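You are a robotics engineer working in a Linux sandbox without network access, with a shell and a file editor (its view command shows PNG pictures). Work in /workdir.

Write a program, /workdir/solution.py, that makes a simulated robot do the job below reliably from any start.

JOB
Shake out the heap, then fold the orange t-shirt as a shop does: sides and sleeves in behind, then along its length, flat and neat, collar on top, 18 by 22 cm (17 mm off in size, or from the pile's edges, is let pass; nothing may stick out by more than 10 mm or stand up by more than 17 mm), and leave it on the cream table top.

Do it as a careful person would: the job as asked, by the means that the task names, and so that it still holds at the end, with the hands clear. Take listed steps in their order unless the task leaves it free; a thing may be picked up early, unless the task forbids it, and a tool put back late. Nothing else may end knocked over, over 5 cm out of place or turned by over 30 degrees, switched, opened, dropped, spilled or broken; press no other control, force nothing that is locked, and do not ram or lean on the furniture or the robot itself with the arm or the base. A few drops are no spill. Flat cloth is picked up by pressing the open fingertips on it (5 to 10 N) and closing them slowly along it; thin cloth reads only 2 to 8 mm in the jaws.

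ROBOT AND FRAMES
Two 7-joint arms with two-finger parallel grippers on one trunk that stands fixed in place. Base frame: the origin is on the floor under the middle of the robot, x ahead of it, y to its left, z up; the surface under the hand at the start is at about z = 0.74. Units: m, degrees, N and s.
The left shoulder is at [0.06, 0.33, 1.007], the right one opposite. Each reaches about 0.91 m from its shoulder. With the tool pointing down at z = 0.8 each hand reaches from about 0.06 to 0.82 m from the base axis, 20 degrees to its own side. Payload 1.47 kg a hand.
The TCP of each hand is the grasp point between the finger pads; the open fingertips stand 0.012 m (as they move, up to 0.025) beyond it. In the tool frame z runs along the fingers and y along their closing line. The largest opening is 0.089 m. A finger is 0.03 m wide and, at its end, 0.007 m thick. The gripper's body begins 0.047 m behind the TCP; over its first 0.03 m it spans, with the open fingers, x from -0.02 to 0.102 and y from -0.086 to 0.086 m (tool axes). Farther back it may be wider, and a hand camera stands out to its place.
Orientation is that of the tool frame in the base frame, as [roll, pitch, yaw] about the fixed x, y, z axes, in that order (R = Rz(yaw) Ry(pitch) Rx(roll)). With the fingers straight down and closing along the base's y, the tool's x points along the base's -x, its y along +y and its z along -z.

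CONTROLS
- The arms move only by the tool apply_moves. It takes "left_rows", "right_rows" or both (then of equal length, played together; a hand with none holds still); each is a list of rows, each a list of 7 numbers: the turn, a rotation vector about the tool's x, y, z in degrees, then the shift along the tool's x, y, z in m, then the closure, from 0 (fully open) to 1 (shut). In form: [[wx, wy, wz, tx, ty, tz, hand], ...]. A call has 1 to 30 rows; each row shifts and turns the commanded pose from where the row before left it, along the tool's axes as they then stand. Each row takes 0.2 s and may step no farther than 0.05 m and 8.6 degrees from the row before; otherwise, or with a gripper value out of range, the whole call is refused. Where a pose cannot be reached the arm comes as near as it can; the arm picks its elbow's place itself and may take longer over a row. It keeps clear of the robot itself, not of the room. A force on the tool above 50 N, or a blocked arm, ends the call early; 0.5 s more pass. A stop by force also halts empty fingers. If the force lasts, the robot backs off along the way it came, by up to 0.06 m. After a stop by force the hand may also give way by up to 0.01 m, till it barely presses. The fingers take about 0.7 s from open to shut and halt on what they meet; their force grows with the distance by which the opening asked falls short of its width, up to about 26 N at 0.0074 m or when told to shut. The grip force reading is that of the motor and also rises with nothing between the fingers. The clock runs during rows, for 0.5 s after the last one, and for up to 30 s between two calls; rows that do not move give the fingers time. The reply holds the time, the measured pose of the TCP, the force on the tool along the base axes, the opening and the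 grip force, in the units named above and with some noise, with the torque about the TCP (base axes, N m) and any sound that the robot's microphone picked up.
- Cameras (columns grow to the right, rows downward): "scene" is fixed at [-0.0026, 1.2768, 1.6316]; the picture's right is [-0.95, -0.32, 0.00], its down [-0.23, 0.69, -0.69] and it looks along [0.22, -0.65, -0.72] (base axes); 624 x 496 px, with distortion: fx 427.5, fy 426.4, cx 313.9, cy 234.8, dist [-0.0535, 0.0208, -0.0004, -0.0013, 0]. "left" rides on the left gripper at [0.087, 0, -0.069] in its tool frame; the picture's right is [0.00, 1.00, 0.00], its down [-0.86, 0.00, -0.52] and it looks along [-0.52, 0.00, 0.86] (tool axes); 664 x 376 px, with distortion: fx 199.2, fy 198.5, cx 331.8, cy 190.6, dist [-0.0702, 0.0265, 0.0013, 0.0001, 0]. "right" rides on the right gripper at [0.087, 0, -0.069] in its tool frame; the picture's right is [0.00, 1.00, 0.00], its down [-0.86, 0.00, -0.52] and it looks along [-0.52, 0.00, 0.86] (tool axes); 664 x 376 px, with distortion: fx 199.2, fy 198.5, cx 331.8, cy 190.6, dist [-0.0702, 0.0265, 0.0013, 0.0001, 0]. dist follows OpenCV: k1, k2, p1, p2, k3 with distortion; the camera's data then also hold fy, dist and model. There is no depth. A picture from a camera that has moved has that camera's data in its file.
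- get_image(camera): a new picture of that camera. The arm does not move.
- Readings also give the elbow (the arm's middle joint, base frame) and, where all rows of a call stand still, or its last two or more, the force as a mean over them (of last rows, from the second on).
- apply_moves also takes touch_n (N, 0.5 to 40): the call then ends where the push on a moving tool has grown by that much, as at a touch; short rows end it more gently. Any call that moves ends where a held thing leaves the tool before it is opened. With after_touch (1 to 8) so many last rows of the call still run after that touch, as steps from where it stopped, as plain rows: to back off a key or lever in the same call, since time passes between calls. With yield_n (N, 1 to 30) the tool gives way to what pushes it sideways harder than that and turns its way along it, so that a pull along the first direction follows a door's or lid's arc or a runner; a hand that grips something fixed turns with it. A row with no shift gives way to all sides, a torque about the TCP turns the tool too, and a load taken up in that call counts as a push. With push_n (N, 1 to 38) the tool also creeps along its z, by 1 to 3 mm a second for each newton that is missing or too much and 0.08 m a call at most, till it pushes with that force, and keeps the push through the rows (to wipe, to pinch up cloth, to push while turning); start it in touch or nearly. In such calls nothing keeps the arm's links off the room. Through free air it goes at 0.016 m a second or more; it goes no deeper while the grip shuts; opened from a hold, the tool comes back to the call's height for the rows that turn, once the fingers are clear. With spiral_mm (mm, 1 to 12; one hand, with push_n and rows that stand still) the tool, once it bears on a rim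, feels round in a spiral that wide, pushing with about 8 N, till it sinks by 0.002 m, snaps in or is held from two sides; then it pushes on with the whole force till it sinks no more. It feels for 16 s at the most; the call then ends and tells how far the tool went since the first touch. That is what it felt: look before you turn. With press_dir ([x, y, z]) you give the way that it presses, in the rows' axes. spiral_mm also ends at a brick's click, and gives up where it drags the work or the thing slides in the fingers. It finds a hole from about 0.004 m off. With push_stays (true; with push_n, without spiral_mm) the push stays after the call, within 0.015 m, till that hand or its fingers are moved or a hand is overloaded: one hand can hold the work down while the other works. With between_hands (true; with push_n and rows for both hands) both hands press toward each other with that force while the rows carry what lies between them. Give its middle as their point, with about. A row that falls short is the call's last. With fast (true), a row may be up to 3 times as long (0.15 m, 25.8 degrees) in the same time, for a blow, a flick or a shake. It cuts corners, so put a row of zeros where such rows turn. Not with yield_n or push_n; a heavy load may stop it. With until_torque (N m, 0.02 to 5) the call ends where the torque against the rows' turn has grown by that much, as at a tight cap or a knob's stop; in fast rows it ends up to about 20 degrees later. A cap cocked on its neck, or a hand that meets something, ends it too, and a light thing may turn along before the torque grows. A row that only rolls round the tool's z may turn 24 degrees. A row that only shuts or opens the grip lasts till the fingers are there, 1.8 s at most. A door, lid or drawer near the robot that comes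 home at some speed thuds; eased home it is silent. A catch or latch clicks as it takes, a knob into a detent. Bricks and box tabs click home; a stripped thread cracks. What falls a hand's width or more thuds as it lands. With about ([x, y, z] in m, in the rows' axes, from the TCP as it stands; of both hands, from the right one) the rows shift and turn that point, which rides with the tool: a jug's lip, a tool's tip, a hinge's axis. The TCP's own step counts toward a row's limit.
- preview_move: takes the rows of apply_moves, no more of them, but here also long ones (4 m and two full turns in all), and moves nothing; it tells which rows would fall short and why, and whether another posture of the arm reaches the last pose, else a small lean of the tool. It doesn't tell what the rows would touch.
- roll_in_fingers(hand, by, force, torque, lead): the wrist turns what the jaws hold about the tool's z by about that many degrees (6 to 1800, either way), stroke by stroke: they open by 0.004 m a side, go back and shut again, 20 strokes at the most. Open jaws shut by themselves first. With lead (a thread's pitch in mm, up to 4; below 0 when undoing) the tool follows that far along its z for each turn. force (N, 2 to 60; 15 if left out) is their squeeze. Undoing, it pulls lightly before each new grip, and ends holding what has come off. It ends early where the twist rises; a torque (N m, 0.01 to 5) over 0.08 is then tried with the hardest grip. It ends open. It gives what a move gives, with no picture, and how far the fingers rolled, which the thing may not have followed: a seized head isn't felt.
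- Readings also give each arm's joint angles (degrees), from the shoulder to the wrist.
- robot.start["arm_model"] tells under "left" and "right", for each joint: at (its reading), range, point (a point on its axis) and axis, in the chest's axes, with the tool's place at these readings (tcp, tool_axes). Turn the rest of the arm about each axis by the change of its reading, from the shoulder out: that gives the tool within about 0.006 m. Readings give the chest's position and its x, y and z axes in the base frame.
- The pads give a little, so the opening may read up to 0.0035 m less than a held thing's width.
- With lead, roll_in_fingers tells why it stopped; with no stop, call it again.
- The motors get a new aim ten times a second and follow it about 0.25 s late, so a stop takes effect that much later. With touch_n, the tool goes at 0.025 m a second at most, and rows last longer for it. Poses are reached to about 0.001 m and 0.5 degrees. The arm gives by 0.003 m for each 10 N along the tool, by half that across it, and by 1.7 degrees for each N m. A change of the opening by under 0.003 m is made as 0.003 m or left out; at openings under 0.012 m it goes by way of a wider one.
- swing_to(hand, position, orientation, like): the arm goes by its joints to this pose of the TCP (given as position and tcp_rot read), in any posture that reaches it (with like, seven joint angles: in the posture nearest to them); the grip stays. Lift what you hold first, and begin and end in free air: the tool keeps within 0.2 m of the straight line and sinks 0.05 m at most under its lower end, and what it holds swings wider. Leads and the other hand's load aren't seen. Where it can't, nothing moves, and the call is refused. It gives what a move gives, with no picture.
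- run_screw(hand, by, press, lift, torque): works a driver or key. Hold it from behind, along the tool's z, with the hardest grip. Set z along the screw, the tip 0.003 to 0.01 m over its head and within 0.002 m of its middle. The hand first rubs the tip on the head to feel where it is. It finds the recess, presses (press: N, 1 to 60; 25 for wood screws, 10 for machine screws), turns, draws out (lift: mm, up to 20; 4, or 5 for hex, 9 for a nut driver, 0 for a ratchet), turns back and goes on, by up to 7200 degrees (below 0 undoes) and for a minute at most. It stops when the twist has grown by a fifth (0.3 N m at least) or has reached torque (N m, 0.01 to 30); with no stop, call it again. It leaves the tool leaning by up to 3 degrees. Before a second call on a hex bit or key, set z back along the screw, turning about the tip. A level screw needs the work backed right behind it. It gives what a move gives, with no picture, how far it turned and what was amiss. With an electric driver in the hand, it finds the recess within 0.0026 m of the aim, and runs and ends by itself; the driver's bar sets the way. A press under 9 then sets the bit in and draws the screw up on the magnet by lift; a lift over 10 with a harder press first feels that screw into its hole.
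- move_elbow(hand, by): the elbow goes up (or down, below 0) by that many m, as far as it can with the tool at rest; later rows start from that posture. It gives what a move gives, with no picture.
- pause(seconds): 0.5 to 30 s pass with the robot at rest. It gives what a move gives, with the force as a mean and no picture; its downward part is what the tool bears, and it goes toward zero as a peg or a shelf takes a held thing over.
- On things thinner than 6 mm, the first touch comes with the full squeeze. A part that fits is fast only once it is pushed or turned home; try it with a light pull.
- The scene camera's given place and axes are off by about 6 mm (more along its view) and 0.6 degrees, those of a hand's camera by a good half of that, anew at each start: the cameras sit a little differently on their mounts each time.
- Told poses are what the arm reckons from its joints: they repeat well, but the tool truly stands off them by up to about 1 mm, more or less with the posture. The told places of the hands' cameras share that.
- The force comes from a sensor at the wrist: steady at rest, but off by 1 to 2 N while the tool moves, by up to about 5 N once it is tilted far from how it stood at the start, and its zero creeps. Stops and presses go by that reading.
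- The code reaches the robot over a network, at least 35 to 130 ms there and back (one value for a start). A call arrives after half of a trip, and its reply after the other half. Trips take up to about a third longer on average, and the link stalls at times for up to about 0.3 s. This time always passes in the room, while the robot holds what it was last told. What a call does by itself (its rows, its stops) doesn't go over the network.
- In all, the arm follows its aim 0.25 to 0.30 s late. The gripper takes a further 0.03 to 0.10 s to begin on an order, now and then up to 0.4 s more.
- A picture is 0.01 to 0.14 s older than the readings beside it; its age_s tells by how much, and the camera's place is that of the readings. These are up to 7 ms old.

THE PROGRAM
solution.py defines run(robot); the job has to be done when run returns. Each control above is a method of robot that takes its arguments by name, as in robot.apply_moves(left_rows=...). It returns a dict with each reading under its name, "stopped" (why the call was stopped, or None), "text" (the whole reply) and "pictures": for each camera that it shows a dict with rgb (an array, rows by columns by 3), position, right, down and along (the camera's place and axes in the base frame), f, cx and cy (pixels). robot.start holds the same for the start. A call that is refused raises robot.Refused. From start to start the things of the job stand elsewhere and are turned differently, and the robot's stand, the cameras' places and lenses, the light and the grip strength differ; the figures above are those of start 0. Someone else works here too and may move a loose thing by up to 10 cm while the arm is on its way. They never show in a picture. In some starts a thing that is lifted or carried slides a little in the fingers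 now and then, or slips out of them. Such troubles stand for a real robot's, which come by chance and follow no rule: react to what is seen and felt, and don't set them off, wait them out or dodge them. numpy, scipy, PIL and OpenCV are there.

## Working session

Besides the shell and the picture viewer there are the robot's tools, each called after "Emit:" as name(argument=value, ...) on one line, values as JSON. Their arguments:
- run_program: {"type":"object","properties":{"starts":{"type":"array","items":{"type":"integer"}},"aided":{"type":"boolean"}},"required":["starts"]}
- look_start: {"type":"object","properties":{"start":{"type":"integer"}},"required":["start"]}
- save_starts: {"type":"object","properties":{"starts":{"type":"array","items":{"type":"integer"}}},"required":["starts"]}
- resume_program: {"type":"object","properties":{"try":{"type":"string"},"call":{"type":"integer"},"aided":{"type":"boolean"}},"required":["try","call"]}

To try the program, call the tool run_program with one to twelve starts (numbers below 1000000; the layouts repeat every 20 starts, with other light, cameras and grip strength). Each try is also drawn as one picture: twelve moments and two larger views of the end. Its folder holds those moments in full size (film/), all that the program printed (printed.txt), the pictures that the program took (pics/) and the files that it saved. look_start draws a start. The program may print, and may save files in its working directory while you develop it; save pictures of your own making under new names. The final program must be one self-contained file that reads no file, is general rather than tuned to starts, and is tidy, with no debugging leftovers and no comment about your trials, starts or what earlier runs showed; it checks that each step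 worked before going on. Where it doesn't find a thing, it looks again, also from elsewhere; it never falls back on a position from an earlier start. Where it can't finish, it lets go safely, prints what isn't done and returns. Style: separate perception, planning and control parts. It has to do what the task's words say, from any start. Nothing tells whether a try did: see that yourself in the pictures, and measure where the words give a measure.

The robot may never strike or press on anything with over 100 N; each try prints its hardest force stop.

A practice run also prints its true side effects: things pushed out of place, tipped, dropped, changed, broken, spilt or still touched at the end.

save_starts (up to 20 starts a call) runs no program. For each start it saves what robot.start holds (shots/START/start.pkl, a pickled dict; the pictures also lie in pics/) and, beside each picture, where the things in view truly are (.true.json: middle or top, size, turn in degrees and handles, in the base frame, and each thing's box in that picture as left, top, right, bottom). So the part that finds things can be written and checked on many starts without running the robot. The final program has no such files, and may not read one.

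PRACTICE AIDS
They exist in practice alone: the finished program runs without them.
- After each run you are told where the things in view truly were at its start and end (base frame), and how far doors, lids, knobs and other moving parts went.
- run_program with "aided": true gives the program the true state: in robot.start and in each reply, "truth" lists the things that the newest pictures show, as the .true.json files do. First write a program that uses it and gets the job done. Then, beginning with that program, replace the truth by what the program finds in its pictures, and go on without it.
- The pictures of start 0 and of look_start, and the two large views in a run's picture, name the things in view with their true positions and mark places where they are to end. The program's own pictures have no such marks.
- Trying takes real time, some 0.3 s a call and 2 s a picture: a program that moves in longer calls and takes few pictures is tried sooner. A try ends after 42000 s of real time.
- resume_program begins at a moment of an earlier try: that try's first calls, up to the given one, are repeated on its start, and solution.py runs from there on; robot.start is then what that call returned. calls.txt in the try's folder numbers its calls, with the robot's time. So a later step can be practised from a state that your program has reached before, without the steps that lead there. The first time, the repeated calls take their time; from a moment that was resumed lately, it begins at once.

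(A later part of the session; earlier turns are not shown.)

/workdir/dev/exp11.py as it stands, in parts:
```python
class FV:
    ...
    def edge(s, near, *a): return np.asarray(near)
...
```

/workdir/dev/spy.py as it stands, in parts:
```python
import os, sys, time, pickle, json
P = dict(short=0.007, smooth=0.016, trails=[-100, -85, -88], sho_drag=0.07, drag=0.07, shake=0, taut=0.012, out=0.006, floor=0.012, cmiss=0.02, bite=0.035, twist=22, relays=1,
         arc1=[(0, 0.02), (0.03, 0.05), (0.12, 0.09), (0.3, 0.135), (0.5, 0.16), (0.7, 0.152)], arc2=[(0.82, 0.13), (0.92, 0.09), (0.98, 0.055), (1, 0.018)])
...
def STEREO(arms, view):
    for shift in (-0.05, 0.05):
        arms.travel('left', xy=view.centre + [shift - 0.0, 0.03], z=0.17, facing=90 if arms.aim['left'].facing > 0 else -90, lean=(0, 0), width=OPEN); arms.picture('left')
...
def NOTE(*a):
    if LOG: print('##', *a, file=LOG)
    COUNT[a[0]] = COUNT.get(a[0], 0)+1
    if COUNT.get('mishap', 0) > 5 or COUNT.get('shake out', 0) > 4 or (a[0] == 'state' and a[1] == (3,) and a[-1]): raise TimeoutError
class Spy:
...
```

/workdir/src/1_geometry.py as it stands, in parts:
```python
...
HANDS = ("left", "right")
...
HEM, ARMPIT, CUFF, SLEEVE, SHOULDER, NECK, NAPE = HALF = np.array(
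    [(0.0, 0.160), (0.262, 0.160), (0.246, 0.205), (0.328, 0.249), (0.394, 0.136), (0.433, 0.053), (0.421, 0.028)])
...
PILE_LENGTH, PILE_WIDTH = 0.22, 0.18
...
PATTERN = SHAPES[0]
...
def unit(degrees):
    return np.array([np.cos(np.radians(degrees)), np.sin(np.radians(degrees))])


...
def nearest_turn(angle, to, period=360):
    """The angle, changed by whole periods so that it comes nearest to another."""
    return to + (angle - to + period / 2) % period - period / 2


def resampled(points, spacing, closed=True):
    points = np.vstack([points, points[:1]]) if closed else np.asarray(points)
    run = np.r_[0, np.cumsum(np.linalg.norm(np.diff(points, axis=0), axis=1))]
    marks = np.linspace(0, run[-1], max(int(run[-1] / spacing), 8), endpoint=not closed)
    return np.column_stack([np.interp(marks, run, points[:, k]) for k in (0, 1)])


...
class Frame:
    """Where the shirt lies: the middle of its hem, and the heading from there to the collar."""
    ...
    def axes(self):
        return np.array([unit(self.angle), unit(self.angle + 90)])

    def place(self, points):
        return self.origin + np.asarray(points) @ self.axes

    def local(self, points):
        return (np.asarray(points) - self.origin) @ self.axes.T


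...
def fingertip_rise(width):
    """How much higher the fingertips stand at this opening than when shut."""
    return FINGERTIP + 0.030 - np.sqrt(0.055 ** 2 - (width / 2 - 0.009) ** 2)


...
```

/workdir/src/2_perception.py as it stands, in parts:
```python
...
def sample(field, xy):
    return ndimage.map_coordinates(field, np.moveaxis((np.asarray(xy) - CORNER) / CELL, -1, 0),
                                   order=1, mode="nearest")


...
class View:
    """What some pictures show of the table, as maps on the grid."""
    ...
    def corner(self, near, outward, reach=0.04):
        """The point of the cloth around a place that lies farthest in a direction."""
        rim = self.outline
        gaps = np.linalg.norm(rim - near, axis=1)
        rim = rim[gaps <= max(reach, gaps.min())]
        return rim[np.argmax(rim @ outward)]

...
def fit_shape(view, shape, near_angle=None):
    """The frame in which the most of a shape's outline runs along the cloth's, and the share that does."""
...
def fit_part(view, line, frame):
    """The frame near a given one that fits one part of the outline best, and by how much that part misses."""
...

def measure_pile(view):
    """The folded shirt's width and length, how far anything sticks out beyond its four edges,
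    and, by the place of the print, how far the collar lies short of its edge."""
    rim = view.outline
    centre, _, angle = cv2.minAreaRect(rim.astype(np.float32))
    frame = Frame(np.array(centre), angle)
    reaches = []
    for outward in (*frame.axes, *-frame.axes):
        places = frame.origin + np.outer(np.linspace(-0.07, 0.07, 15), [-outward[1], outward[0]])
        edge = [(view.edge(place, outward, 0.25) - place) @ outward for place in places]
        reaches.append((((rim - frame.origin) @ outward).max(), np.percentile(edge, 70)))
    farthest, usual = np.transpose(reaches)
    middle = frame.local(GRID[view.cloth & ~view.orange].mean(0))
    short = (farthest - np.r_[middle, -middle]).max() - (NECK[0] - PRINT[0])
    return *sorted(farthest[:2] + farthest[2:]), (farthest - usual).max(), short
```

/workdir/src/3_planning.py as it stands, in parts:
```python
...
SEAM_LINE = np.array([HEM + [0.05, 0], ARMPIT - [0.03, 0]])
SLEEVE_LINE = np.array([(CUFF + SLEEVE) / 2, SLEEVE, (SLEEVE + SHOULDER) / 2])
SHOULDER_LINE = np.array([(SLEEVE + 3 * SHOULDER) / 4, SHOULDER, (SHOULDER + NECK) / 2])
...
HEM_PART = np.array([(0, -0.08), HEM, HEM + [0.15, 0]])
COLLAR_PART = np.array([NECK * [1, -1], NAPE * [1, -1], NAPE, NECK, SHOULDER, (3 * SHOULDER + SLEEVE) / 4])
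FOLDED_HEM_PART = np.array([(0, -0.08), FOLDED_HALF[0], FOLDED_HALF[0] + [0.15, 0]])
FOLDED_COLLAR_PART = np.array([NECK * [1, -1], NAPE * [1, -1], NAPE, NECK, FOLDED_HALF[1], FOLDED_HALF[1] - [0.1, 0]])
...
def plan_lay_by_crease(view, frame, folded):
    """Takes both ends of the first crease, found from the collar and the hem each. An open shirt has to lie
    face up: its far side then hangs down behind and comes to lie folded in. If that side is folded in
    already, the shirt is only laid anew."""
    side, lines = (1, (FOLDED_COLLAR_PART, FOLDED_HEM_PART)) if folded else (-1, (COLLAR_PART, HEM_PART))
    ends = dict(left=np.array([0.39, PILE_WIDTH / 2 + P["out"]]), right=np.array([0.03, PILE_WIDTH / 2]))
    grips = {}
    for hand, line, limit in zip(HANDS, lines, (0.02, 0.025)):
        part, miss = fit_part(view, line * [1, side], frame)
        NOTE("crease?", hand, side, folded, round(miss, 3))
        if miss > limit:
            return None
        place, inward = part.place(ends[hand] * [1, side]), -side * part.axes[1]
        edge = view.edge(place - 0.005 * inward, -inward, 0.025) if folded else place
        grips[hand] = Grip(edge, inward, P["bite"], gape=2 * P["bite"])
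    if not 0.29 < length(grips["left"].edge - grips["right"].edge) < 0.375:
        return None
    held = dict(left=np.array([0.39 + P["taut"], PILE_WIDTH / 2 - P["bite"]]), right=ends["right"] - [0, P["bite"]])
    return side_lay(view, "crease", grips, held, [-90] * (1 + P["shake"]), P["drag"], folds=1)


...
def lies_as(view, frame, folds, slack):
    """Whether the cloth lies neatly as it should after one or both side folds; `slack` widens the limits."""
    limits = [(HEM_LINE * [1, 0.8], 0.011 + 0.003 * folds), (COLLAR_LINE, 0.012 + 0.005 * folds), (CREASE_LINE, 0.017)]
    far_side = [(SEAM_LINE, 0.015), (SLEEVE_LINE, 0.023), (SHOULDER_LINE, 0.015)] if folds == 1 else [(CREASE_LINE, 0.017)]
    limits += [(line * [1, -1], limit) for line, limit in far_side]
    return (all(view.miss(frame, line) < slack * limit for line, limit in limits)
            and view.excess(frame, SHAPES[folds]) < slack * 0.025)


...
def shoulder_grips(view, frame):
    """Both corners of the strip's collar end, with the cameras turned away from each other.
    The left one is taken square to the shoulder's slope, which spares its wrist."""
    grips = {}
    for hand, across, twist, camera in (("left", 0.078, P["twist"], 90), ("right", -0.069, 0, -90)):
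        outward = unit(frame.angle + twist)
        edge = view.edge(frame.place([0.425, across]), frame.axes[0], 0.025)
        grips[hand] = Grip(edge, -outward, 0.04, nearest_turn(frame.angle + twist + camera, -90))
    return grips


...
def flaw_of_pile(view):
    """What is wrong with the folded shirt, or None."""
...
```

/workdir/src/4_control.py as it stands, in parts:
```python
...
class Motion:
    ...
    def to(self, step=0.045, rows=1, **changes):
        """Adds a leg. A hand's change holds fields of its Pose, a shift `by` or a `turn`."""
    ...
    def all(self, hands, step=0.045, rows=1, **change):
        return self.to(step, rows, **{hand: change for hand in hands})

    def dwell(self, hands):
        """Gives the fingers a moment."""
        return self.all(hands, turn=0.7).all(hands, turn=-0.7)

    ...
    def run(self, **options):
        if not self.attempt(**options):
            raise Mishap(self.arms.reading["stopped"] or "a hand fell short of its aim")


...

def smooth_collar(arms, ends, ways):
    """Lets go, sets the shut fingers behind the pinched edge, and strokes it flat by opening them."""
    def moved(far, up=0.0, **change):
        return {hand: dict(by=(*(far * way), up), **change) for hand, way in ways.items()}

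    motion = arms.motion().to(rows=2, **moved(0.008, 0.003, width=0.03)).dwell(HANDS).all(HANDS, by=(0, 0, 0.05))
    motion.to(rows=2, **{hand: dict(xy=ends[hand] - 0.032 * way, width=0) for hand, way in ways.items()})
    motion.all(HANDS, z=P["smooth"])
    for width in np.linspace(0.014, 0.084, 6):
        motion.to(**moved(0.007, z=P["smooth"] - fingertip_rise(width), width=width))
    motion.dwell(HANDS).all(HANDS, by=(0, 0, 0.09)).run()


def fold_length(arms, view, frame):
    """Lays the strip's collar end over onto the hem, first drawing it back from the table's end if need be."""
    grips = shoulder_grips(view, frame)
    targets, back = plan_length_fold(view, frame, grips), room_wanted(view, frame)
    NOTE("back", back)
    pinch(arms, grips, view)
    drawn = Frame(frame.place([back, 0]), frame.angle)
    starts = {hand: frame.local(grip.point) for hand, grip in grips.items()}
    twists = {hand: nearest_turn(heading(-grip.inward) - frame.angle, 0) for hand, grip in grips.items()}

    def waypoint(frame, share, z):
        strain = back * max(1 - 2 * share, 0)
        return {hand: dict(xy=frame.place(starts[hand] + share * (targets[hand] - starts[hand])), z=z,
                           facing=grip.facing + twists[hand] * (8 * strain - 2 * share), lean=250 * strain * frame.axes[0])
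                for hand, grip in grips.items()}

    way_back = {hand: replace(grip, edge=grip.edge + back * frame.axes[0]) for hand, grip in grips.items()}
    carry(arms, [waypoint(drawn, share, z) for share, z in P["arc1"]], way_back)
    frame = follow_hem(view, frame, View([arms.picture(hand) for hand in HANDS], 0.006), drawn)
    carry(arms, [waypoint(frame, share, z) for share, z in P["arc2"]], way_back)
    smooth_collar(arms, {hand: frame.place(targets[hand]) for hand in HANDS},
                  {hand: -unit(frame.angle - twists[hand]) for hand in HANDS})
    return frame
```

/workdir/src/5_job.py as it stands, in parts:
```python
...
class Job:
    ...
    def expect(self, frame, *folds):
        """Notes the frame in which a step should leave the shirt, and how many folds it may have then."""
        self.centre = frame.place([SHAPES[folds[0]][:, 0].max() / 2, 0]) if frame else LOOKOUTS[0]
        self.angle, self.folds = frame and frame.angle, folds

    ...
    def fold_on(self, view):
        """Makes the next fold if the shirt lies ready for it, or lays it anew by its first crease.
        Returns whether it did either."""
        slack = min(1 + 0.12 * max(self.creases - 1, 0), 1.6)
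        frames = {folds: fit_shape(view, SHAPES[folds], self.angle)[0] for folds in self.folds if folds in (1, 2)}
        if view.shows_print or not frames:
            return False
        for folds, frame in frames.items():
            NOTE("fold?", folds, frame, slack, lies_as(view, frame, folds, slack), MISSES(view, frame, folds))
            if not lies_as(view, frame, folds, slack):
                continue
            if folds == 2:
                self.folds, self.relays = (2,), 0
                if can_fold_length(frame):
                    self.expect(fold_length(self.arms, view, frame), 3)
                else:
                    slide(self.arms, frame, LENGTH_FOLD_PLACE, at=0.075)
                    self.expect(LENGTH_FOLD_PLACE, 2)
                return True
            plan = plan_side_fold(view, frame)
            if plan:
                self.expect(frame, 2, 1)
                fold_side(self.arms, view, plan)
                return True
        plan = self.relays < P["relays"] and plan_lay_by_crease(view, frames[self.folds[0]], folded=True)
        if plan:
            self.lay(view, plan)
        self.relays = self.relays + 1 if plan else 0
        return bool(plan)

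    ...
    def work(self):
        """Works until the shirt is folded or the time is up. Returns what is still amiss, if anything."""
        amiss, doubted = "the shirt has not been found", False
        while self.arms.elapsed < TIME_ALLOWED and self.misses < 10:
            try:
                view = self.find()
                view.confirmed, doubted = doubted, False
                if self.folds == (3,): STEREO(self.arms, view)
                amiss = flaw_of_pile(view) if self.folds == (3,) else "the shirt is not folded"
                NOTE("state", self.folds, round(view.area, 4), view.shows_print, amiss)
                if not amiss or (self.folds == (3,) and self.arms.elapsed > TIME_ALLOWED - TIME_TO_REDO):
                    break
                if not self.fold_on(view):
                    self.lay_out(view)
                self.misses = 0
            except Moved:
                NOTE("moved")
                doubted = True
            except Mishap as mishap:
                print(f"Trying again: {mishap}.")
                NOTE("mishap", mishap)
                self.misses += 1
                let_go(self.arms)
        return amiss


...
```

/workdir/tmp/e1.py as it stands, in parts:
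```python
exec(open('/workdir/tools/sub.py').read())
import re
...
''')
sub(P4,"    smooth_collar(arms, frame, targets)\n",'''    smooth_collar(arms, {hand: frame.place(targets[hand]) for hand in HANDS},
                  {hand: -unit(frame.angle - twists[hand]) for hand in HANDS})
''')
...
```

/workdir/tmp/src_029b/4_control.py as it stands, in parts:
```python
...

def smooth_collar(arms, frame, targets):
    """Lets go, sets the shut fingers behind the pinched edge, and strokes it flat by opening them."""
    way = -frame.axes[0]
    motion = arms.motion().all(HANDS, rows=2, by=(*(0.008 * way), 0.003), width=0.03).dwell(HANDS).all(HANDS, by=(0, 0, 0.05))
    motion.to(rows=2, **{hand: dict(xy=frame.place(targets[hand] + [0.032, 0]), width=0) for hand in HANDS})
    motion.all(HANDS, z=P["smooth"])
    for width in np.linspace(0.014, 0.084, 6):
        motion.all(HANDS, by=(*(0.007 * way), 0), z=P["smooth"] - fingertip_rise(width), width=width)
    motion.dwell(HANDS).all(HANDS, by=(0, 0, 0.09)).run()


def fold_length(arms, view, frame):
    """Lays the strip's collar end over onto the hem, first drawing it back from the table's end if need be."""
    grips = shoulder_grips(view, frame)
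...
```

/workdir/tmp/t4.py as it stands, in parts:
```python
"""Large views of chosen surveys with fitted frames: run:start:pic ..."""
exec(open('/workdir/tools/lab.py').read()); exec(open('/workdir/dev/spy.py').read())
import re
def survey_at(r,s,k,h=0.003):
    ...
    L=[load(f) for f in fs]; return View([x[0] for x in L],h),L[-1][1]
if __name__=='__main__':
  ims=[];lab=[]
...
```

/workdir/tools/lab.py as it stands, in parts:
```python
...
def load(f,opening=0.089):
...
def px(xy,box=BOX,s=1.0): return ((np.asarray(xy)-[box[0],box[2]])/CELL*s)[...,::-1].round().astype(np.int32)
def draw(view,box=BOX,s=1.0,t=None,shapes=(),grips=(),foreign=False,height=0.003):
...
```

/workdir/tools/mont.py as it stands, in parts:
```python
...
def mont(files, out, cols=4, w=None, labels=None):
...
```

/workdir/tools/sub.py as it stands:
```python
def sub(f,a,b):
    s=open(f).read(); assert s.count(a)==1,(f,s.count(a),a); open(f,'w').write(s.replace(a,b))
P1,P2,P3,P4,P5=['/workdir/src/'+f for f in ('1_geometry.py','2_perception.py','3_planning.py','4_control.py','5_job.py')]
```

View /workdir/tmp/a.png

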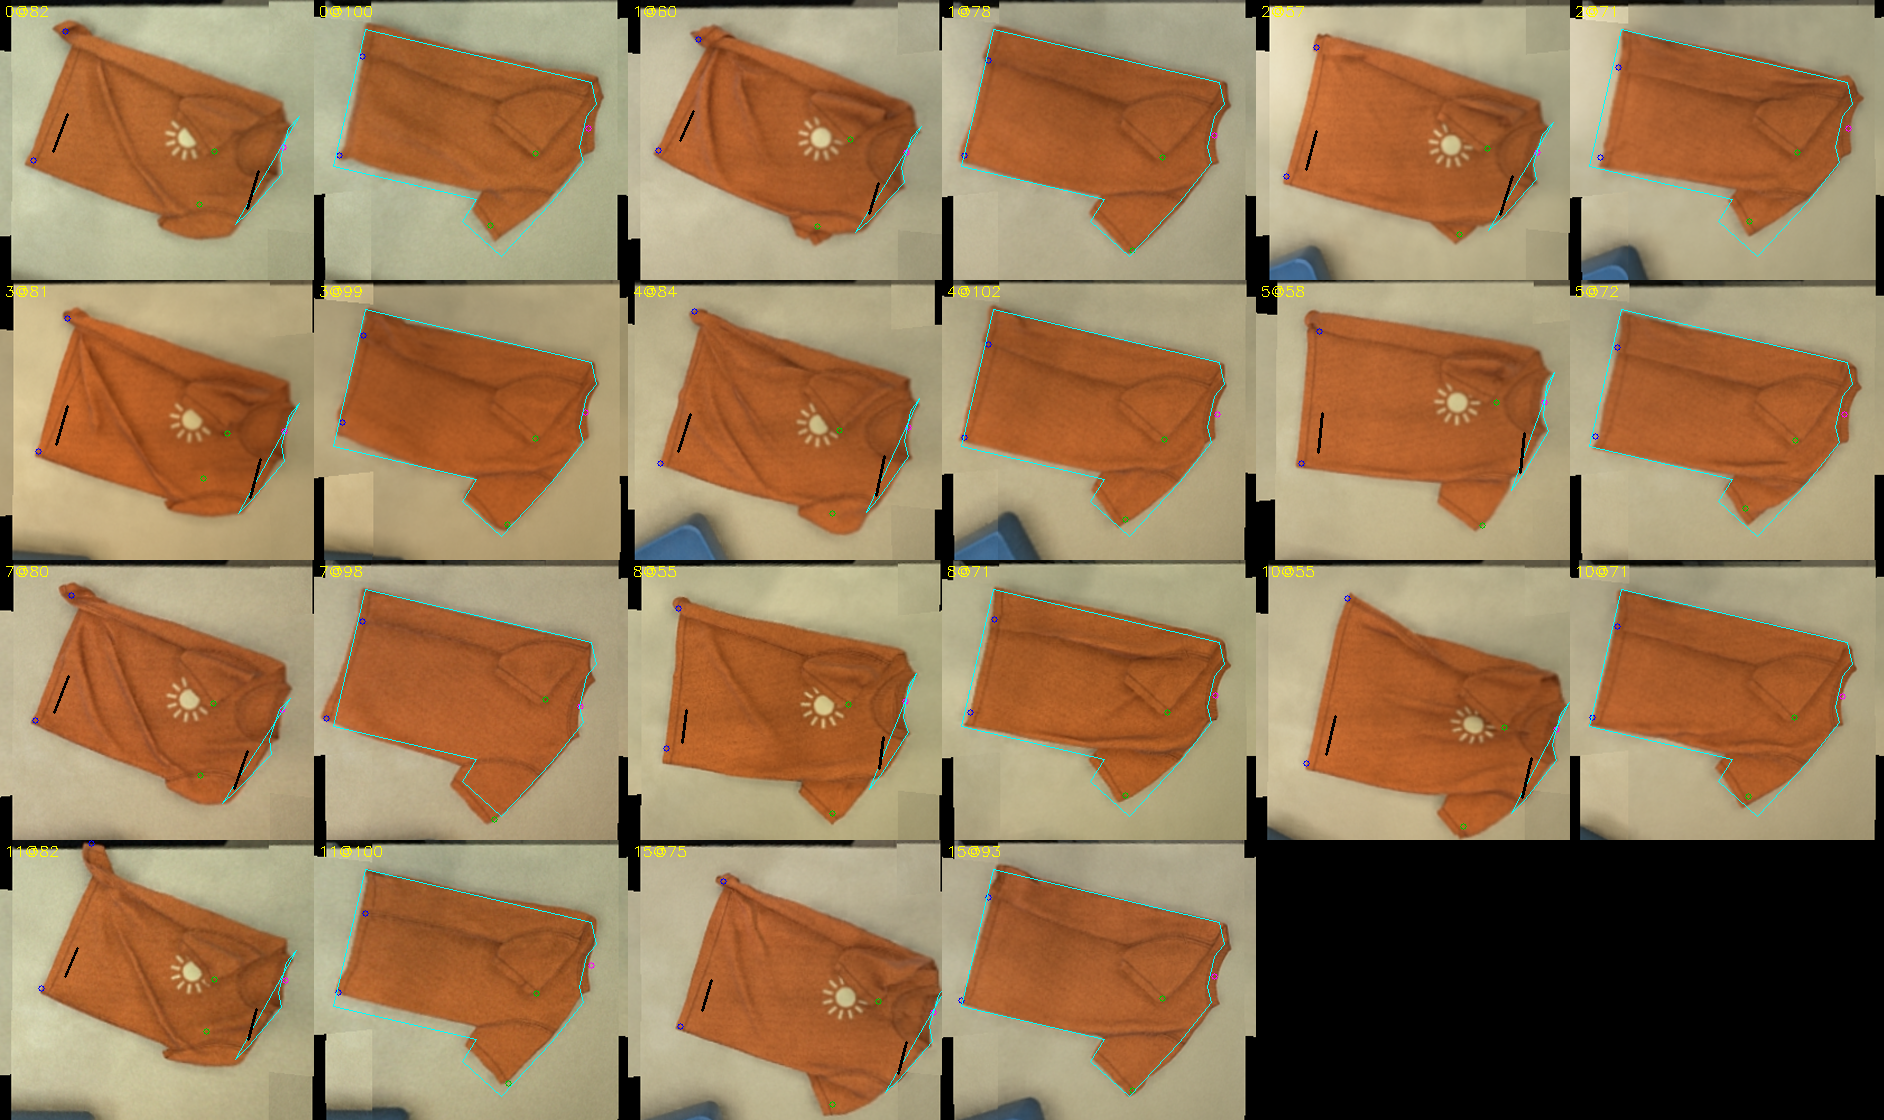

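```bash
cd /workdir; cat > tmp/t9.py <<'E'
exec(open('/workdir/tmp/t4.py').read().split("if __name__")[0])
L='32:0:82 32:1:60 32:2:57 32:3:81 32:4:84 32:5:58 32:7:80 32:8:55 32:10:55 32:11:82 32:14:58 32:15:75 29:0:80 29:2:58 29:4:81 29:5:57 29:6:78 29:6:112 29:7:80 29:9:53 29:12:53 29:13:81 29:16:51 29:17:60 29:18:167 25:0:63 25:1:63 25:3:63 25:4:63 25:5:47 25:7:63 25:8:47 25:9:43 25:10:47 25:12:47 25:17:47'.split()
ims=[];lab=[]
NEAR=np.array([NECK*[1,-1],NAPE*[1,-1],NAPE,NECK,(NECK+SHOULDER)/2])
import pickle
C={}
for a in L:
    v,t=survey_at(*a.split(':')); f=fit_shape(v,PATTERN,75)[0]; C[a]=(v,t,f)
    out=[];sh=[]
    for line in (COLLAR_PART,NEAR):
        p,m=fit_part(v,line*[1,-1],f); out.append(f'miss{1000*m:.0f} ang{p.angle:.0f} neck{np.round(1000*(p.local(t["neck"][:2])-[0.421,0])).astype(int)}'); sh.append(p.place(line*[1,-1]))
        c=v.corner(p.place(NECK*[1,-1]),p.axes[0],0.035); out.append(f'corner{np.round(1000*(p.local(c)-NECK*[1,-1])).astype(int)}')
    print(a,*out)
    c=np.array(t['neck'][:2]); im=draw(v,box=(c[0]-0.11,c[0]+0.19,c[1]-0.16,c[1]+0.04),s=1.9,t=t)
    box=(c[0]-0.11,c[0]+0.19,c[1]-0.16,c[1]+0.04)
    for s_,col in zip(sh,((255,255,0),(0,0,0))): cv2.polylines(im,[px(s_,box,1.9)],False,col,1)
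    ims.append(cv2.resize(im,(190,285))); lab.append(a)
mont(ims,'/workdir/tmp/a.png',9,None,lab)
E
python3 tmp/t9.py; grep -A4 "^58 pic" runs/032_start14/log.txt | cut -c1-200
```

```text
32:0:82 miss14 ang74 neck[ 1 -7] corner[-6  8] miss18 ang70 neck[ 0 -9] corner[-4  6]
32:1:60 miss7 ang73 neck[ 0 -1] corner[-2 -1] miss6 ang72 neck[0 2] corner[-1  1]
32:2:57 miss13 ang74 neck[ 0 -6] corner[-1 -5] miss8 ang75 neck[ 1 -2] corner[-1 -1]
32:3:81 miss13 ang75 neck[-1 -2] corner[-4 10] miss20 ang72 neck[-2 -9] corner[-3  4]
32:4:84 miss11 ang79 neck[ 2 -2] corner[-2  1] miss13 ang56 neck[-23  84] corner[-8  9]
32:5:58 miss5 ang84 neck[-1 -2] corner[-1 -2] miss4 ang85 neck[ 0 -1] corner[-1 -1]
32:7:80 miss11 ang71 neck[ 6 30] corner[-1 34] miss19 ang71 neck[ 2 -5] corner[-4 -1]
32:8:55 miss7 ang82 neck[-1  0] corner[0 0] miss2 ang85 neck[-1  1] corner[-2  1]
32:10:55 miss8 ang77 neck[0 1] corner[-1 -2] miss9 ang76 neck[0 0] corner[ 0 -3]
32:11:82 miss15 ang75 neck[ 7 -4] corner[-6  9] miss9 ang56 neck[-8 84] corner[ -8 -16]
32:14:58 miss20 ang45 neck[-27  74] corner[-7 -1] miss11 ang70 neck[ 3 -4] corner[-2  1]
32:15:75 miss16 ang74 neck[ 1 -3] corner[-2 -4] miss15 ang75 neck[ 1 -1] corner[-2 -1]
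29:0:80 miss12 ang70 neck[ 1 -4] corner[-3  7] miss11 ang71 neck[ 1 -3] corner[-4  7]
29:2:58 miss2 ang81 neck[0 2] corner[-3 -1] miss2 ang81 neck[0 3] corner[-2  0]
29:4:81 miss21 ang42 neck[-29  92] corner[-11  31] miss7 ang33 neck[-41 140] corner[-3 -4]
29:5:57 miss7 ang85 neck[-1 -4] corner[ 1 -1] miss2 ang88 neck[ 0 -2] corner[-2  1]
29:6:78 miss10 ang71 neck[ 3 -2] corner[-2  0] miss10 ang70 neck[ 2 -1] corner[-1  2]
29:6:112 miss17 ang67 neck[ 1 -2] corner[ 4 -3] miss3 ang75 neck[2 7] corner[-3  4]
29:7:80 miss17 ang69 neck[ 0 -4] corner[-2  2] miss14 ang70 neck[ 1 -2] corner[-2  3]
29:9:53 miss10 ang74 neck[2 1] corner[-3  6] miss9 ang52 neck[-21  90] corner[-8 -3]
29:12:53 miss4 ang75 neck[2 2] corner[-3  2] miss3 ang73 neck[2 1] corner[-1  1]
29:13:81 miss11 ang78 neck[2 1] corner[-2  2] miss14 ang76 neck[ 2 -1] corner[-1  1]
29:16:51 miss13 ang78 neck[ 4 -5] corner[-2 -3] miss12 ang77 neck[ 4 -4] corner[-2 -2]
29:17:60 miss9 ang67 neck[ 2 -3] corner[ 0 -1] miss8 ang68 neck[ 2 -4] corner[-1 -2]
29:18:167 miss5 ang83 neck[-1  2] corner[1 4] miss5 ang84 neck[-1  1] corner[1 3]
25:0:63 miss14 ang78 neck[ 1 -5] corner[-5  4] miss16 ang75 neck[ 0 -6] corner[-3  4]
25:1:63 miss6 ang75 neck[1 2] corner[-4  4] miss8 ang73 neck[1 1] corner[-3  4]
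25:3:63 miss14 ang71 neck[-1 -5] corner[ 1 -4] miss14 ang73 neck[-1 -6] corner[ 0 -6]
25:4:63 miss12 ang67 neck[ 5 35] corner[-9 33] miss9 ang62 neck[ 1 28] corner[-4 33]
25:5:47 miss5 ang76 neck[ 0 -1] corner[-1  2] miss7 ang75 neck[ 0 -2] corner[0 1]
25:7:63 miss8 ang73 neck[1 1] corner[-3 -2] miss10 ang71 neck[1 0] corner[-2 -3]
25:8:47 miss5 ang67 neck[ 0 -1] corner[-1 -1] miss6 ang67 neck[-1  0] corner[ 0 -1]
25:9:43 miss2 ang78 neck[2 0] corner[-2  1] miss2 ang77 neck[ 1 -1] corner[-1  0]
25:10:47 miss13 ang76 neck[ 1 -2] corner[-3  2] miss16 ang74 neck[ 1 -4] corner[-3  0]
25:12:47 miss9 ang71 neck[-12  32] corner[-9 11] miss7 ang66 neck[-16  31] corner[-6 11]
25:17:47 miss4 ang83 neck[ 1 -1] corner[-1  0] miss3 ang81 neck[ 1 -1] corner[0 0]
58 pic left [[0.243, 0.167, 0.76], [0.479, 0.088, 0.753], [0.612, 0.37, 0.741], [0.452, 0.44, 0.746]] [0.477, 0.537, 0.742] 0.772 0.75
## state (0,) 0.1122 True the shirt is not folded
## crease? left -1 False 0.02
## crease? left -1 False 0.02
## shake out [Frame(origin=array([0.38209785, 0.12852823]), angle=67.71437614005754), Frame(origin=array([0.38209785, 0.12852823]), angle=67.71437614005754)] 0.112188 0
```

View /workdir/tmp/a.png

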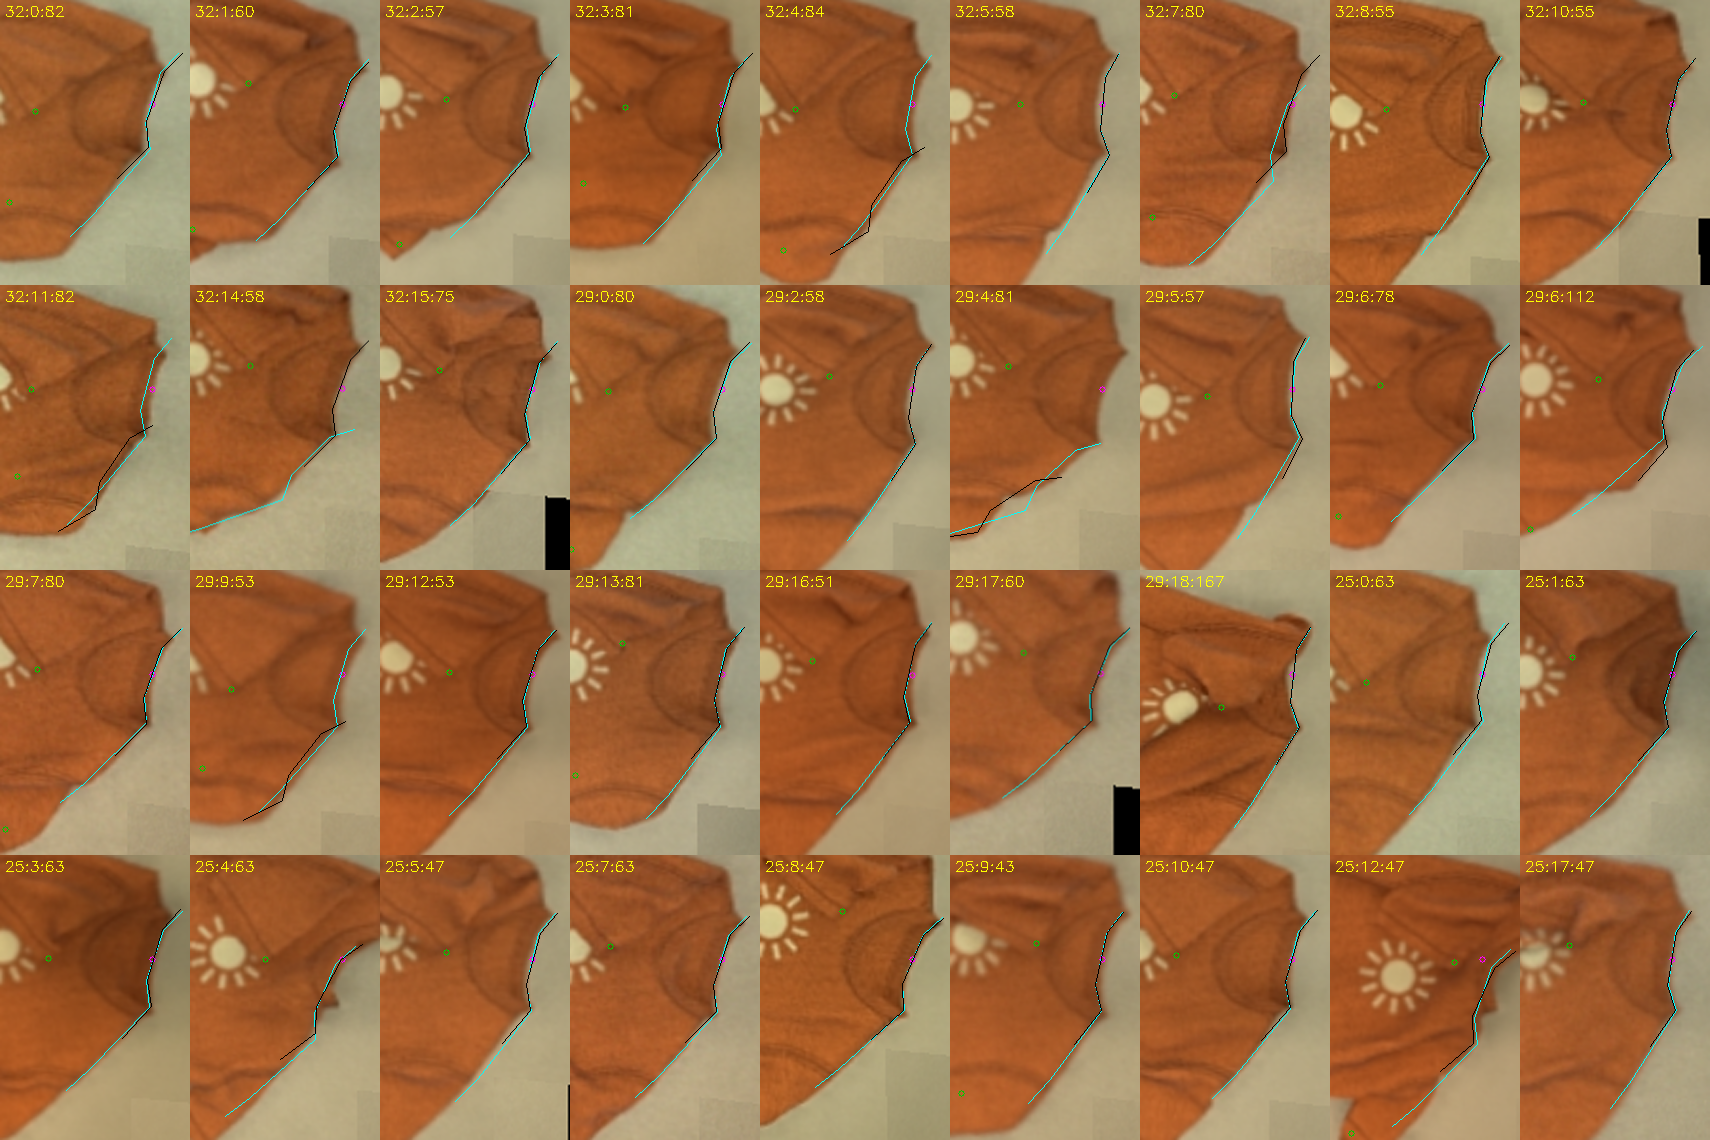

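```bash
cd /workdir; cat > tmp/t10.py <<'E'
exec(open('/workdir/tmp/t4.py').read().split("if __name__")[0])
import pickle
L='32:0:82 32:1:60 32:2:57 32:3:81 32:4:84 32:5:58 32:7:80 32:8:55 32:10:55 32:11:82 32:14:58 32:15:75 29:0:80 29:2:58 29:4:81 29:5:57 29:6:78 29:6:112 29:7:80 29:9:53 29:12:53 29:13:81 29:16:51 29:17:60 29:18:167 25:0:63 25:1:63 25:3:63 25:4:63 25:5:47 25:7:63 25:8:47 25:9:43 25:10:47 25:12:47 25:17:47'.split()
D='32:0:65 32:1:43 32:2:40 32:3:64 32:4:62 32:5:37 32:7:63 32:8:38 32:10:36 32:11:65 32:14:41 32:15:58 29:4:165 29:6:96 29:7:98 29:9:71 29:13:99 29:18:149 29:0:64 29:2:42 29:4:61 29:6:62 29:7:64 29:9:37 29:13:65 29:17:40 29:18:133'.split()
C={}
for a in L+D:
    v,t=survey_at(*a.split(':')); f=fit_shape(v,PATTERN,75 if a in L else None)[0]
    v.pictures=None
    C[a]=({k:(x.astype(np.float32) if getattr(x,'dtype',None)==np.float64 else x) for k,x in vars(v).items()},t,(f.origin,f.angle))
    print(a,'global neck',np.round(1000*(f.local(t['neck'][:2])-[0.421,0])).astype(int),round(f.angle),end=' | ')
pickle.dump((L,D,C),open('/workdir/tmp/H.pkl','wb'))
E
python3 tmp/t10.py
```

```text
32:0:82 global neck [-3 19] 71 | 32:1:60 global neck [-4 12] 69 | 32:2:57 global neck [3 4] 76 | 32:3:81 global neck [-3 12] 74 | 32:4:84 global neck [-10  75] 73 | 32:5:58 global neck [ 1 -4] 86 | 32:7:80 global neck [-11  28] 69 | 32:8:55 global neck [-3 -1] 84 | 32:10:55 global neck [2 3] 78 | 32:11:82 global neck [-26  28] 67 | 32:14:58 global neck [-7 67] 68 | 32:15:75 global neck [3 5] 72 | 29:0:80 global neck [-18  34] 65 | 29:2:58 global neck [-3  0] 81 | 29:4:81 global neck [-33 144] 36 | 29:5:57 global neck [-1 -4] 87 | 29:6:78 global neck [ 4 17] 69 | 29:6:112 global neck [ 0 -7] 76 | 29:7:80 global neck [-10  77] 68 | 29:9:53 global neck [-12  80] 69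 | 29:12:53 global neck [-4  2] 73 | 29:13:81 global neck [-11  72] 74 | 29:16:51 global neck [ 4 -1] 78 | 29:17:60 global neck [-12  58] 68 | 29:18:167 global neck [-2 -1] 84 | 25:0:63 global neck [-11   9] 73 | 25:1:63 global neck [-22  68] 74 | 25:3:63 global neck [-15  66] 74 | 25:4:63 global neck [-49  14] 72 | 25:5:47 global neck [-1  4] 75 | 25:7:63 global neck [-10   9] 76 | 25:8:47 global neck [0 4] 68 | 25:9:43 global neck [-1  2] 77 | 25:10:47 global neck [-2 -3] 75 | 25:12:47 global neck [-57  11] 78 | 25:17:47 global neck [-1  4] 81 | 32:0:65 global neck [12  2] 39 | 32:1:43 global neck [ 5 10] 36 | 32:2:40 global neck [2 6] 38 | 32:3:64 global neck [7 5] 40 | 32:4:62 global neck [10  5] 36 | 32:5:37 global neck [-1  6] 37 | 32:7:63 global neck [7 3] 35 | 32:8:38 global neck [-1  8] 38 | 32:10:36 global neck [ 3 18] 35 | 32:11:65 global neck [16 -6] 40 | 32:14:41 global neck [1 8] 34 | 32:15:58 global neck [7 6] 35 | 29:4:165 global neck [ 2 -7] 81 | 29:6:96 global neck [ 2 -8] 77 | 29:7:98 global neck [ 6 -9] 78 | 29:9:71 global neck [ 2 -1] 73 | 29:13:99 global neck [-1 -3] 74 | 29:18:149 global neck [-10  -6] 64 | 29:0:64 global neck [ 6 -2] 37 | 29:2:42 global neck [-2  8] 38 | 29:4:61 global neck [10 -1] 37 | 29:6:62 global neck [8 2] 37 | 29:7:64 global neck [9 7] 39 | 29:9:37 global neck [8 5] 39 | 29:13:65 global neck [10 -4] 38 | 29:17:40 global neck [3 7] 38 | 29:18:133 global neck [7 2] 41 | 
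```

```bash
cd /workdir; cat > tmp/t11.py <<'E'
exec(open('/workdir/tools/lab.py').read()); exec(open('/workdir/dev/spy.py').read())
L,D,C=pickle.load(open('/workdir/tmp/H.pkl','rb'))
def get(a):
    d,t,f=C[a]; v=View.__new__(View); vars(v).update(d); return v,t,Frame(*f)
def find(view,frame,side,line,reach,turns):
    line=line*[1,side]; anchor=NECK*[1,side]
    pts=resampled(line,0.005,closed=False)-anchor; rim=view.outline
    rim=rim[np.linalg.norm(rim-frame.place(anchor),axis=1)<reach]
    best=(9,)
    for ang in frame.angle+turns:
        off=Frame(np.zeros(2),ang).place(pts)
        m=sample(view.distance,rim[:,None]+off)
        c=np.sqrt((m**2).mean(1)); k=np.argmin(c)
        if c[k]<best[0]: best=(c[k],Frame(Frame(rim[k],ang).place(-anchor),ang))
    return best
def tmpl(w,sh): return np.array([NECK-[0,w],NAPE*[1,-1]+[0,0.106-w],NAPE,NECK,NECK+sh*(SHOULDER-NECK)])
if __name__=='__main__':
  for name,lines in dict(a=[tmpl(0.106,0.7)],b=[tmpl(0.09,0.7)],c=[tmpl(w,0.7) for w in (0.076,0.091,0.106)],d=[tmpl(w,1.0) for w in (0.076,0.091,0.106)],e=[tmpl(w,0.5) for w in (0.076,0.091,0.106)]).items():
    out=[]
    for a in L+D:
        v,t,f=get(a); c,p=min((find(v,f,-1,l,0.11,np.arange(-21,22,3)) for l in lines),key=lambda x:x[0])
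        e=np.round(1000*(p.local(t['neck'][:2])-[0.421,0])).astype(int); out.append(f'{1000*c:.1f}:{e[1]}'+('!'+a if abs(e).max()>13 else ''))
    print(name,*out)
E
python3 tmp/t11.py
```

```text
a 5.9:103!32:0:82 1.9:0 2.3:-1 5.4:-8 3.5:-3 2.0:0 5.9:-4 1.7:0 2.1:3 5.4:90!32:11:82 3.0:-6 3.4:0 4.0:0 2.4:3 3.3:141!29:4:81 1.5:-2 2.4:1 2.9:7 3.8:-1 4.2:-5 2.0:0 3.4:-1 2.9:-2 2.0:-2 2.2:-1 5.3:-10 4.6:2 3.3:-4 8.8:39!25:4:63 1.7:-2 2.6:3 1.8:1 1.2:-1 4.3:-4 6.2:32!25:12:47 1.2:-1 4.8:-10 2.8:-3 2.1:-5 3.7:-4 3.9:-9 1.6:-6 3.2:-3 1.5:-1 2.7:-5 4.0:-96!32:11:65 2.3:-7 4.4:-97!32:15:58 1.6:-8 2.0:-9 1.5:-7 1.3:0 1.8:-6 2.1:-3 4.1:-8 1.3:0 2.7:-2 2.9:-2 3.9:-96!29:7:64 4.0:-98!29:9:37 3.2:-1 2.5:-4 2.0:2
b 5.5:-15!32:0:82 1.7:0 1.8:-2 3.8:-12 2.6:-3 1.9:-4 4.8:-4 1.9:1 2.1:-1 5.5:-13 2.1:-6 2.6:-1 3.9:1 2.1:3 3.1:137!29:4:81 2.0:-2 1.8:-3 2.4:3 2.6:-5 2.9:-5 2.0:0 2.3:-1 2.4:-2 2.1:-3 1.2:-3 4.1:-10 4.1:-2 2.8:-4 8.5:-11 1.5:-4 2.5:3 1.6:-1 1.8:0 3.3:-4 6.6:28!25:12:47 1.5:-5 4.0:-11 2.9:-3 1.9:-7 3.6:-7 2.6:-14!32:4:62 1.8:-9 2.9:-7 1.5:-4 1.4:-9 2.8:-10 1.9:-7 4.3:-97!32:15:58 1.9:-10 1.4:-12 1.8:-9 2.0:-4 1.2:-7 1.3:-10 3.4:-8 1.6:-3 2.8:-5 2.9:-7 3.6:-96!29:7:64 2.9:-16!29:9:37 3.1:-4 2.2:-7 2.6:-1
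c 5.0:-15!32:0:82 1.6:0 1.9:-2 3.6:-12 2.6:-3 1.9:-4 4.7:-4 1.7:0 2.1:3 5.0:-13 2.0:-6 2.6:-1 3.8:-10 2.1:3 2.8:137!29:4:81 1.5:-2 1.7:-3 2.4:3 2.6:-5 2.8:-5 2.0:0 2.3:-1 2.4:-2 2.0:-2 1.3:-3 4.0:-10 3.9:-2 2.8:-6 6.7:-10 1.4:-4 2.6:3 1.6:-1 1.2:-1 3.3:-4 6.2:32!25:12:47 1.2:-1 3.8:-10 2.8:-3 1.9:-7 3.6:-7 2.6:-14!32:4:62 1.6:-6 2.9:-7 1.5:-4 1.4:-9 2.8:-10 2.0:-7 4.0:-98!32:15:58 1.6:-8 1.4:-12 1.5:-7 1.3:0 1.4:-8 1.3:-10 3.1:-13 1.3:0 2.7:-2 2.8:-4 3.5:-96!29:7:64 2.7:-16!29:9:37 3.0:-4 2.2:-7 2.0:2
d 5.5:-15!32:0:82 1.8:0 2.1:-2 4.0:-12 2.8:-3 1.8:-4 5.3:-4 1.6:0 2.0:1 5.7:-13!32:11:82 2.3:-5 2.5:0 3.6:-10 2.0:3 4.9:131!29:4:81 3.1:-2 1.8:-3 4.3:3 2.5:-5 2.9:-5 2.0:0 2.7:-3 2.3:-2 1.9:-2 1.4:-3 4.4:-9 4.0:-2 2.8:-7 7.7:-9 2.1:-4 2.5:3 1.6:-1 1.7:-1 3.5:-4 7.7:21!25:12:47 1.4:-1 3.7:-10 2.8:-3 2.1:-5 3.5:-7 2.7:-14!32:4:62 1.6:-6 3.0:-7 1.6:-4 1.5:-9 2.9:-10 1.9:-7 3.8:-97!32:15:58 1.5:-8 1.6:-12 1.5:-7 1.3:0 1.3:-7 1.4:-10 2.9:-13 1.2:0 2.9:-2 2.9:-4 3.6:-96!29:7:64 2.8:-15!29:9:37 3.2:-1 2.5:-4 2.1:2
e 4.3:-15!32:0:82 1.6:0 2.0:-2 3.1:-12 2.6:-3 1.8:-4 4.1:-11 1.5:0 2.1:1 4.5:-14!32:11:82 2.0:-6 2.7:-1 3.7:-10 2.0:3 2.9:139!29:4:81 1.6:-2 1.7:-3 2.4:3 2.6:-5 2.6:-5 1.7:0 2.3:-1 2.5:-4 2.1:-2 1.3:-3 3.9:-10 3.3:-2 2.9:-4 4.6:-11 1.4:-4 2.4:3 1.7:-1 1.0:-1 3.2:-4 5.5:32!25:12:47 1.2:-1 3.9:-11 2.7:-3 1.9:-10 3.6:-7 2.6:-14!32:4:62 1.7:-6 2.9:-7 1.4:-1 1.5:-9 3.0:-10 2.0:-7 4.2:-98!32:15:58 1.6:-8 1.2:-12 1.5:-7 1.4:0 1.3:-5 1.3:-10 3.3:-13 1.2:0 2.8:-5 2.9:-7 3.8:-96!29:7:64 2.6:-16!29:9:37 3.2:-7 2.0:-7 2.1:2
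```

```bash
cd /workdir; cat > tmp/e2.py <<'E'
exec(open('/workdir/tools/sub.py').read())
def put(f,a,b,new):
    s=open(f).read(); i=s.index(a); j=s.index(b,i); open(f,'w').write(s[:i]+new+s[j:])
sub(P2,"def measure_pile",'''def fit_neck(view, frame):
    """The frame that fits the collar's far point, between the neckline and the shoulder, and by how much
    it misses. The neckline may lie gathered."""
    point, rim, fits = NECK * [1, -1], view.outline, []
    gaps = np.linalg.norm(rim - frame.place(point), axis=1)
    rim = rim[gaps <= max(0.09, gaps.min())]
    for gathered in (0, 0.015, 0.03):
        line = np.array([NECK - [0, gathered], NAPE - [0, gathered], NAPE * [1, -1], point,
                         (0.3 * NECK + 0.7 * SHOULDER) * [1, -1]])
        for angle in frame.angle + np.arange(-21, 22, 3):
            around = Frame(np.zeros(2), angle)
            misses = sample(view.distance, rim[:, None] + around.place(resampled(line, 0.005, closed=False) - point))
            best = np.argmin((misses ** 2).mean(1))
            fits.append(((misses[best] ** 2).mean(), Frame(rim[best] - around.place(point), angle), np.abs(misses[best]).max()))
    return min(fits, key=lambda fit: fit[0])[1:]


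def measure_pile''')
put(P3,"    side, lines = (1, (FOLDED_COLLAR_PART","        place, inward = part.place(ends",'''    if folded:
        side, parts = 1, [fit_part(view, line, frame) for line in (FOLDED_COLLAR_PART, FOLDED_HEM_PART)]
    else:
        side, parts = -1, [fit_neck(view, frame), fit_part(view, HEM_PART * [1, -1], frame)]
    ends = dict(left=np.array([0.39, PILE_WIDTH / 2 + P["out"]]), right=np.array([0.03, PILE_WIDTH / 2]))
    grips = {}
    for hand, (part, miss), limit in zip(HANDS, parts, (0.017, 0.025)):
        NOTE("crease?", hand, side, folded, round(miss, 3))
        if miss > limit:
            return None
''')
sub(P3,'''far_side = [(SEAM_LINE, 0.015), (SLEEVE_LINE, 0.023), (SHOULDER_LINE, 0.015)]''','''far_side = [(SEAM_LINE, 0.015), (SLEEVE_LINE, P["slv"]), (SHOULDER_LINE, P["sh"])]''')
sub(P3,"< slack * 0.025)","< slack * (P[\"exc\"] if folds == 1 else 0.025))")
sub(P3,'''(("left", 0.078, P["twist"], 90), ("right", -0.069, 0, -90))''','''(("left", 0.084, P["twist"], 90), ("right", -0.072, 0, -90))''')
sub(P3,"edge = view.edge(frame.place([0.425, across]), frame.axes[0], 0.025)","edge = view.edge(frame.place([0.42, across - 0.004 * np.sign(across)]), frame.axes[0], 0.025) + 0.004 * np.sign(across) * frame.axes[1]")
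put(P4,"def smooth_collar","def fold_length",'''def smooth_collar(arms, frame, targets):
    """Lets go, sets the shut fingers behind the pinched edge, and strokes it flat by opening them."""
    way = -frame.axes[0]
    motion = arms.motion().all(HANDS, rows=2, by=(*(0.008 * way), 0.003), width=0.03).dwell(HANDS).all(HANDS, by=(0, 0, 0.05))
    motion.to(rows=2, **{hand: dict(xy=frame.place(targets[hand] + [0.032, 0]), width=0,
                                    facing=nearest_turn(frame.angle + 90, arms.aim[hand].facing, 180)) for hand in HANDS})
    motion.all(HANDS, z=P["smooth"])
    for width in np.linspace(0.014, 0.084, 6):
        motion.all(HANDS, by=(*(0.007 * way), 0), z=P["smooth"] - fingertip_rise(width), width=width)
    motion.dwell(HANDS).all(HANDS, by=(0, 0, 0.09)).run()


''')
sub(P4,'''    smooth_collar(arms, {hand: frame.place(targets[hand]) for hand in HANDS},
                  {hand: -unit(frame.angle - twists[hand]) for hand in HANDS})
''','''    smooth_collar(arms, frame, targets)
''')
sub(P5,'''                    self.expect(fold_length(self.arms, view, frame), 3)
''','''                    self.expect(frame, 3, 2)
                    self.expect(fold_length(self.arms, view, frame), 3)
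''')
sub(P5,"if self.folds == (3,): STEREO(self.arms, view)\n                amiss = flaw_of_pile(view) if self.folds == (3,) else","amiss = flaw_of_pile(view) if 3 in self.folds else")
sub('/workdir/dev/spy.py',"cmiss=0.02,","slv=0.046, sh=0.022, exc=0.04,")
sub('/workdir/dev/spy.py',"a[1] == (3,) and a[-1]","3 in a[1] and a[3] and a[-1]")
E
python3 tmp/e2.py; cat tools/stereo.py; PREV=shoulder S=0.7 python3 tmp/t3.py 32
```

```text
"""Height maps from the last two left pictures: stereo.py run starts"""
exec(open('/workdir/tools/lab.py').read())
def heights(pair, centre):
    g = centre + 0.001*np.moveaxis(np.mgrid[-140:140, -150:150], 0, -1)
    hs = np.arange(-0.004, 0.07, 0.001); cost=[]
    def hp(p):
        im=np.log(np.asarray(p['rgb'],np.float32).sum(2)+20); return im
    ims=[hp(p) for p in pair]
    for h in hs:
        w=[cv2.remap(im,*project(p,g,h),cv2.INTER_CUBIC) for im,p in zip(ims,pair)]
        w=[cv2.GaussianBlur(a,(0,0),0.8)-cv2.GaussianBlur(a,(0,0),4) for a in w]
        B=lambda a:cv2.GaussianBlur(a,(0,0),6)
        cost.append(B(w[0]*w[1])/np.sqrt(B(w[0]**2)*B(w[1]**2)+1e-12))
    cost=np.array(cost); best=cost.argmax(0)
    rgb=cv2.remap(np.asarray(pair[0]['rgb']),*project(pair[0],g,0.028),cv2.INTER_CUBIC)
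    return hs[best],cost.max(0),rgb
if __name__=='__main__':
  ims=[];lab=[]
  for d in runs(int(sys.argv[1])):
    no=d.split('start')[-1]
    if no not in sys.argv[2:]: continue
    L=[load(f) for f in pics(d,'left')[-2:]]; t=L[-1][1]
    H,C,rgb=heights([x[0] for x in L],np.array(t['centre'][:2]))
    r=rgb.astype(float); m=ndimage.binary_erosion(ndimage.binary_fill_holes(largest(r[...,0]-r[...,1]>0.17*(r[...,0]+r[...,1]))),iterations=6)&(C>0.5)
    print(no,t['top_z'],'pcts',np.round(np.percentile(H[m],[5,25,50,75,95,99]),3),'cover',round(m.sum()/1e6,4))
    col=cv2.applyColorMap(np.clip(H/0.05*255,0,255).astype(np.uint8),cv2.COLORMAP_JET); col[C<0.5]=0
    ims+= [rgb[...,::-1].copy(),col]; lab+=[f'{no} {t["top_z"]}','']
  mont(ims,'/workdir/tmp/a.png',6,None,lab)
0 82:cref 8,9
1 60:cref 4,19
2 57:cref 4,4
3 81:cref 7,5
4 84:cref 6,4
5 58:cref 4,6
7 80:cref 9,16
8 55:cref 3,5
10 55:cref 8,2
11 82:cref 9,7
14 58:cref 4,4
15 75:cref 6,3
```

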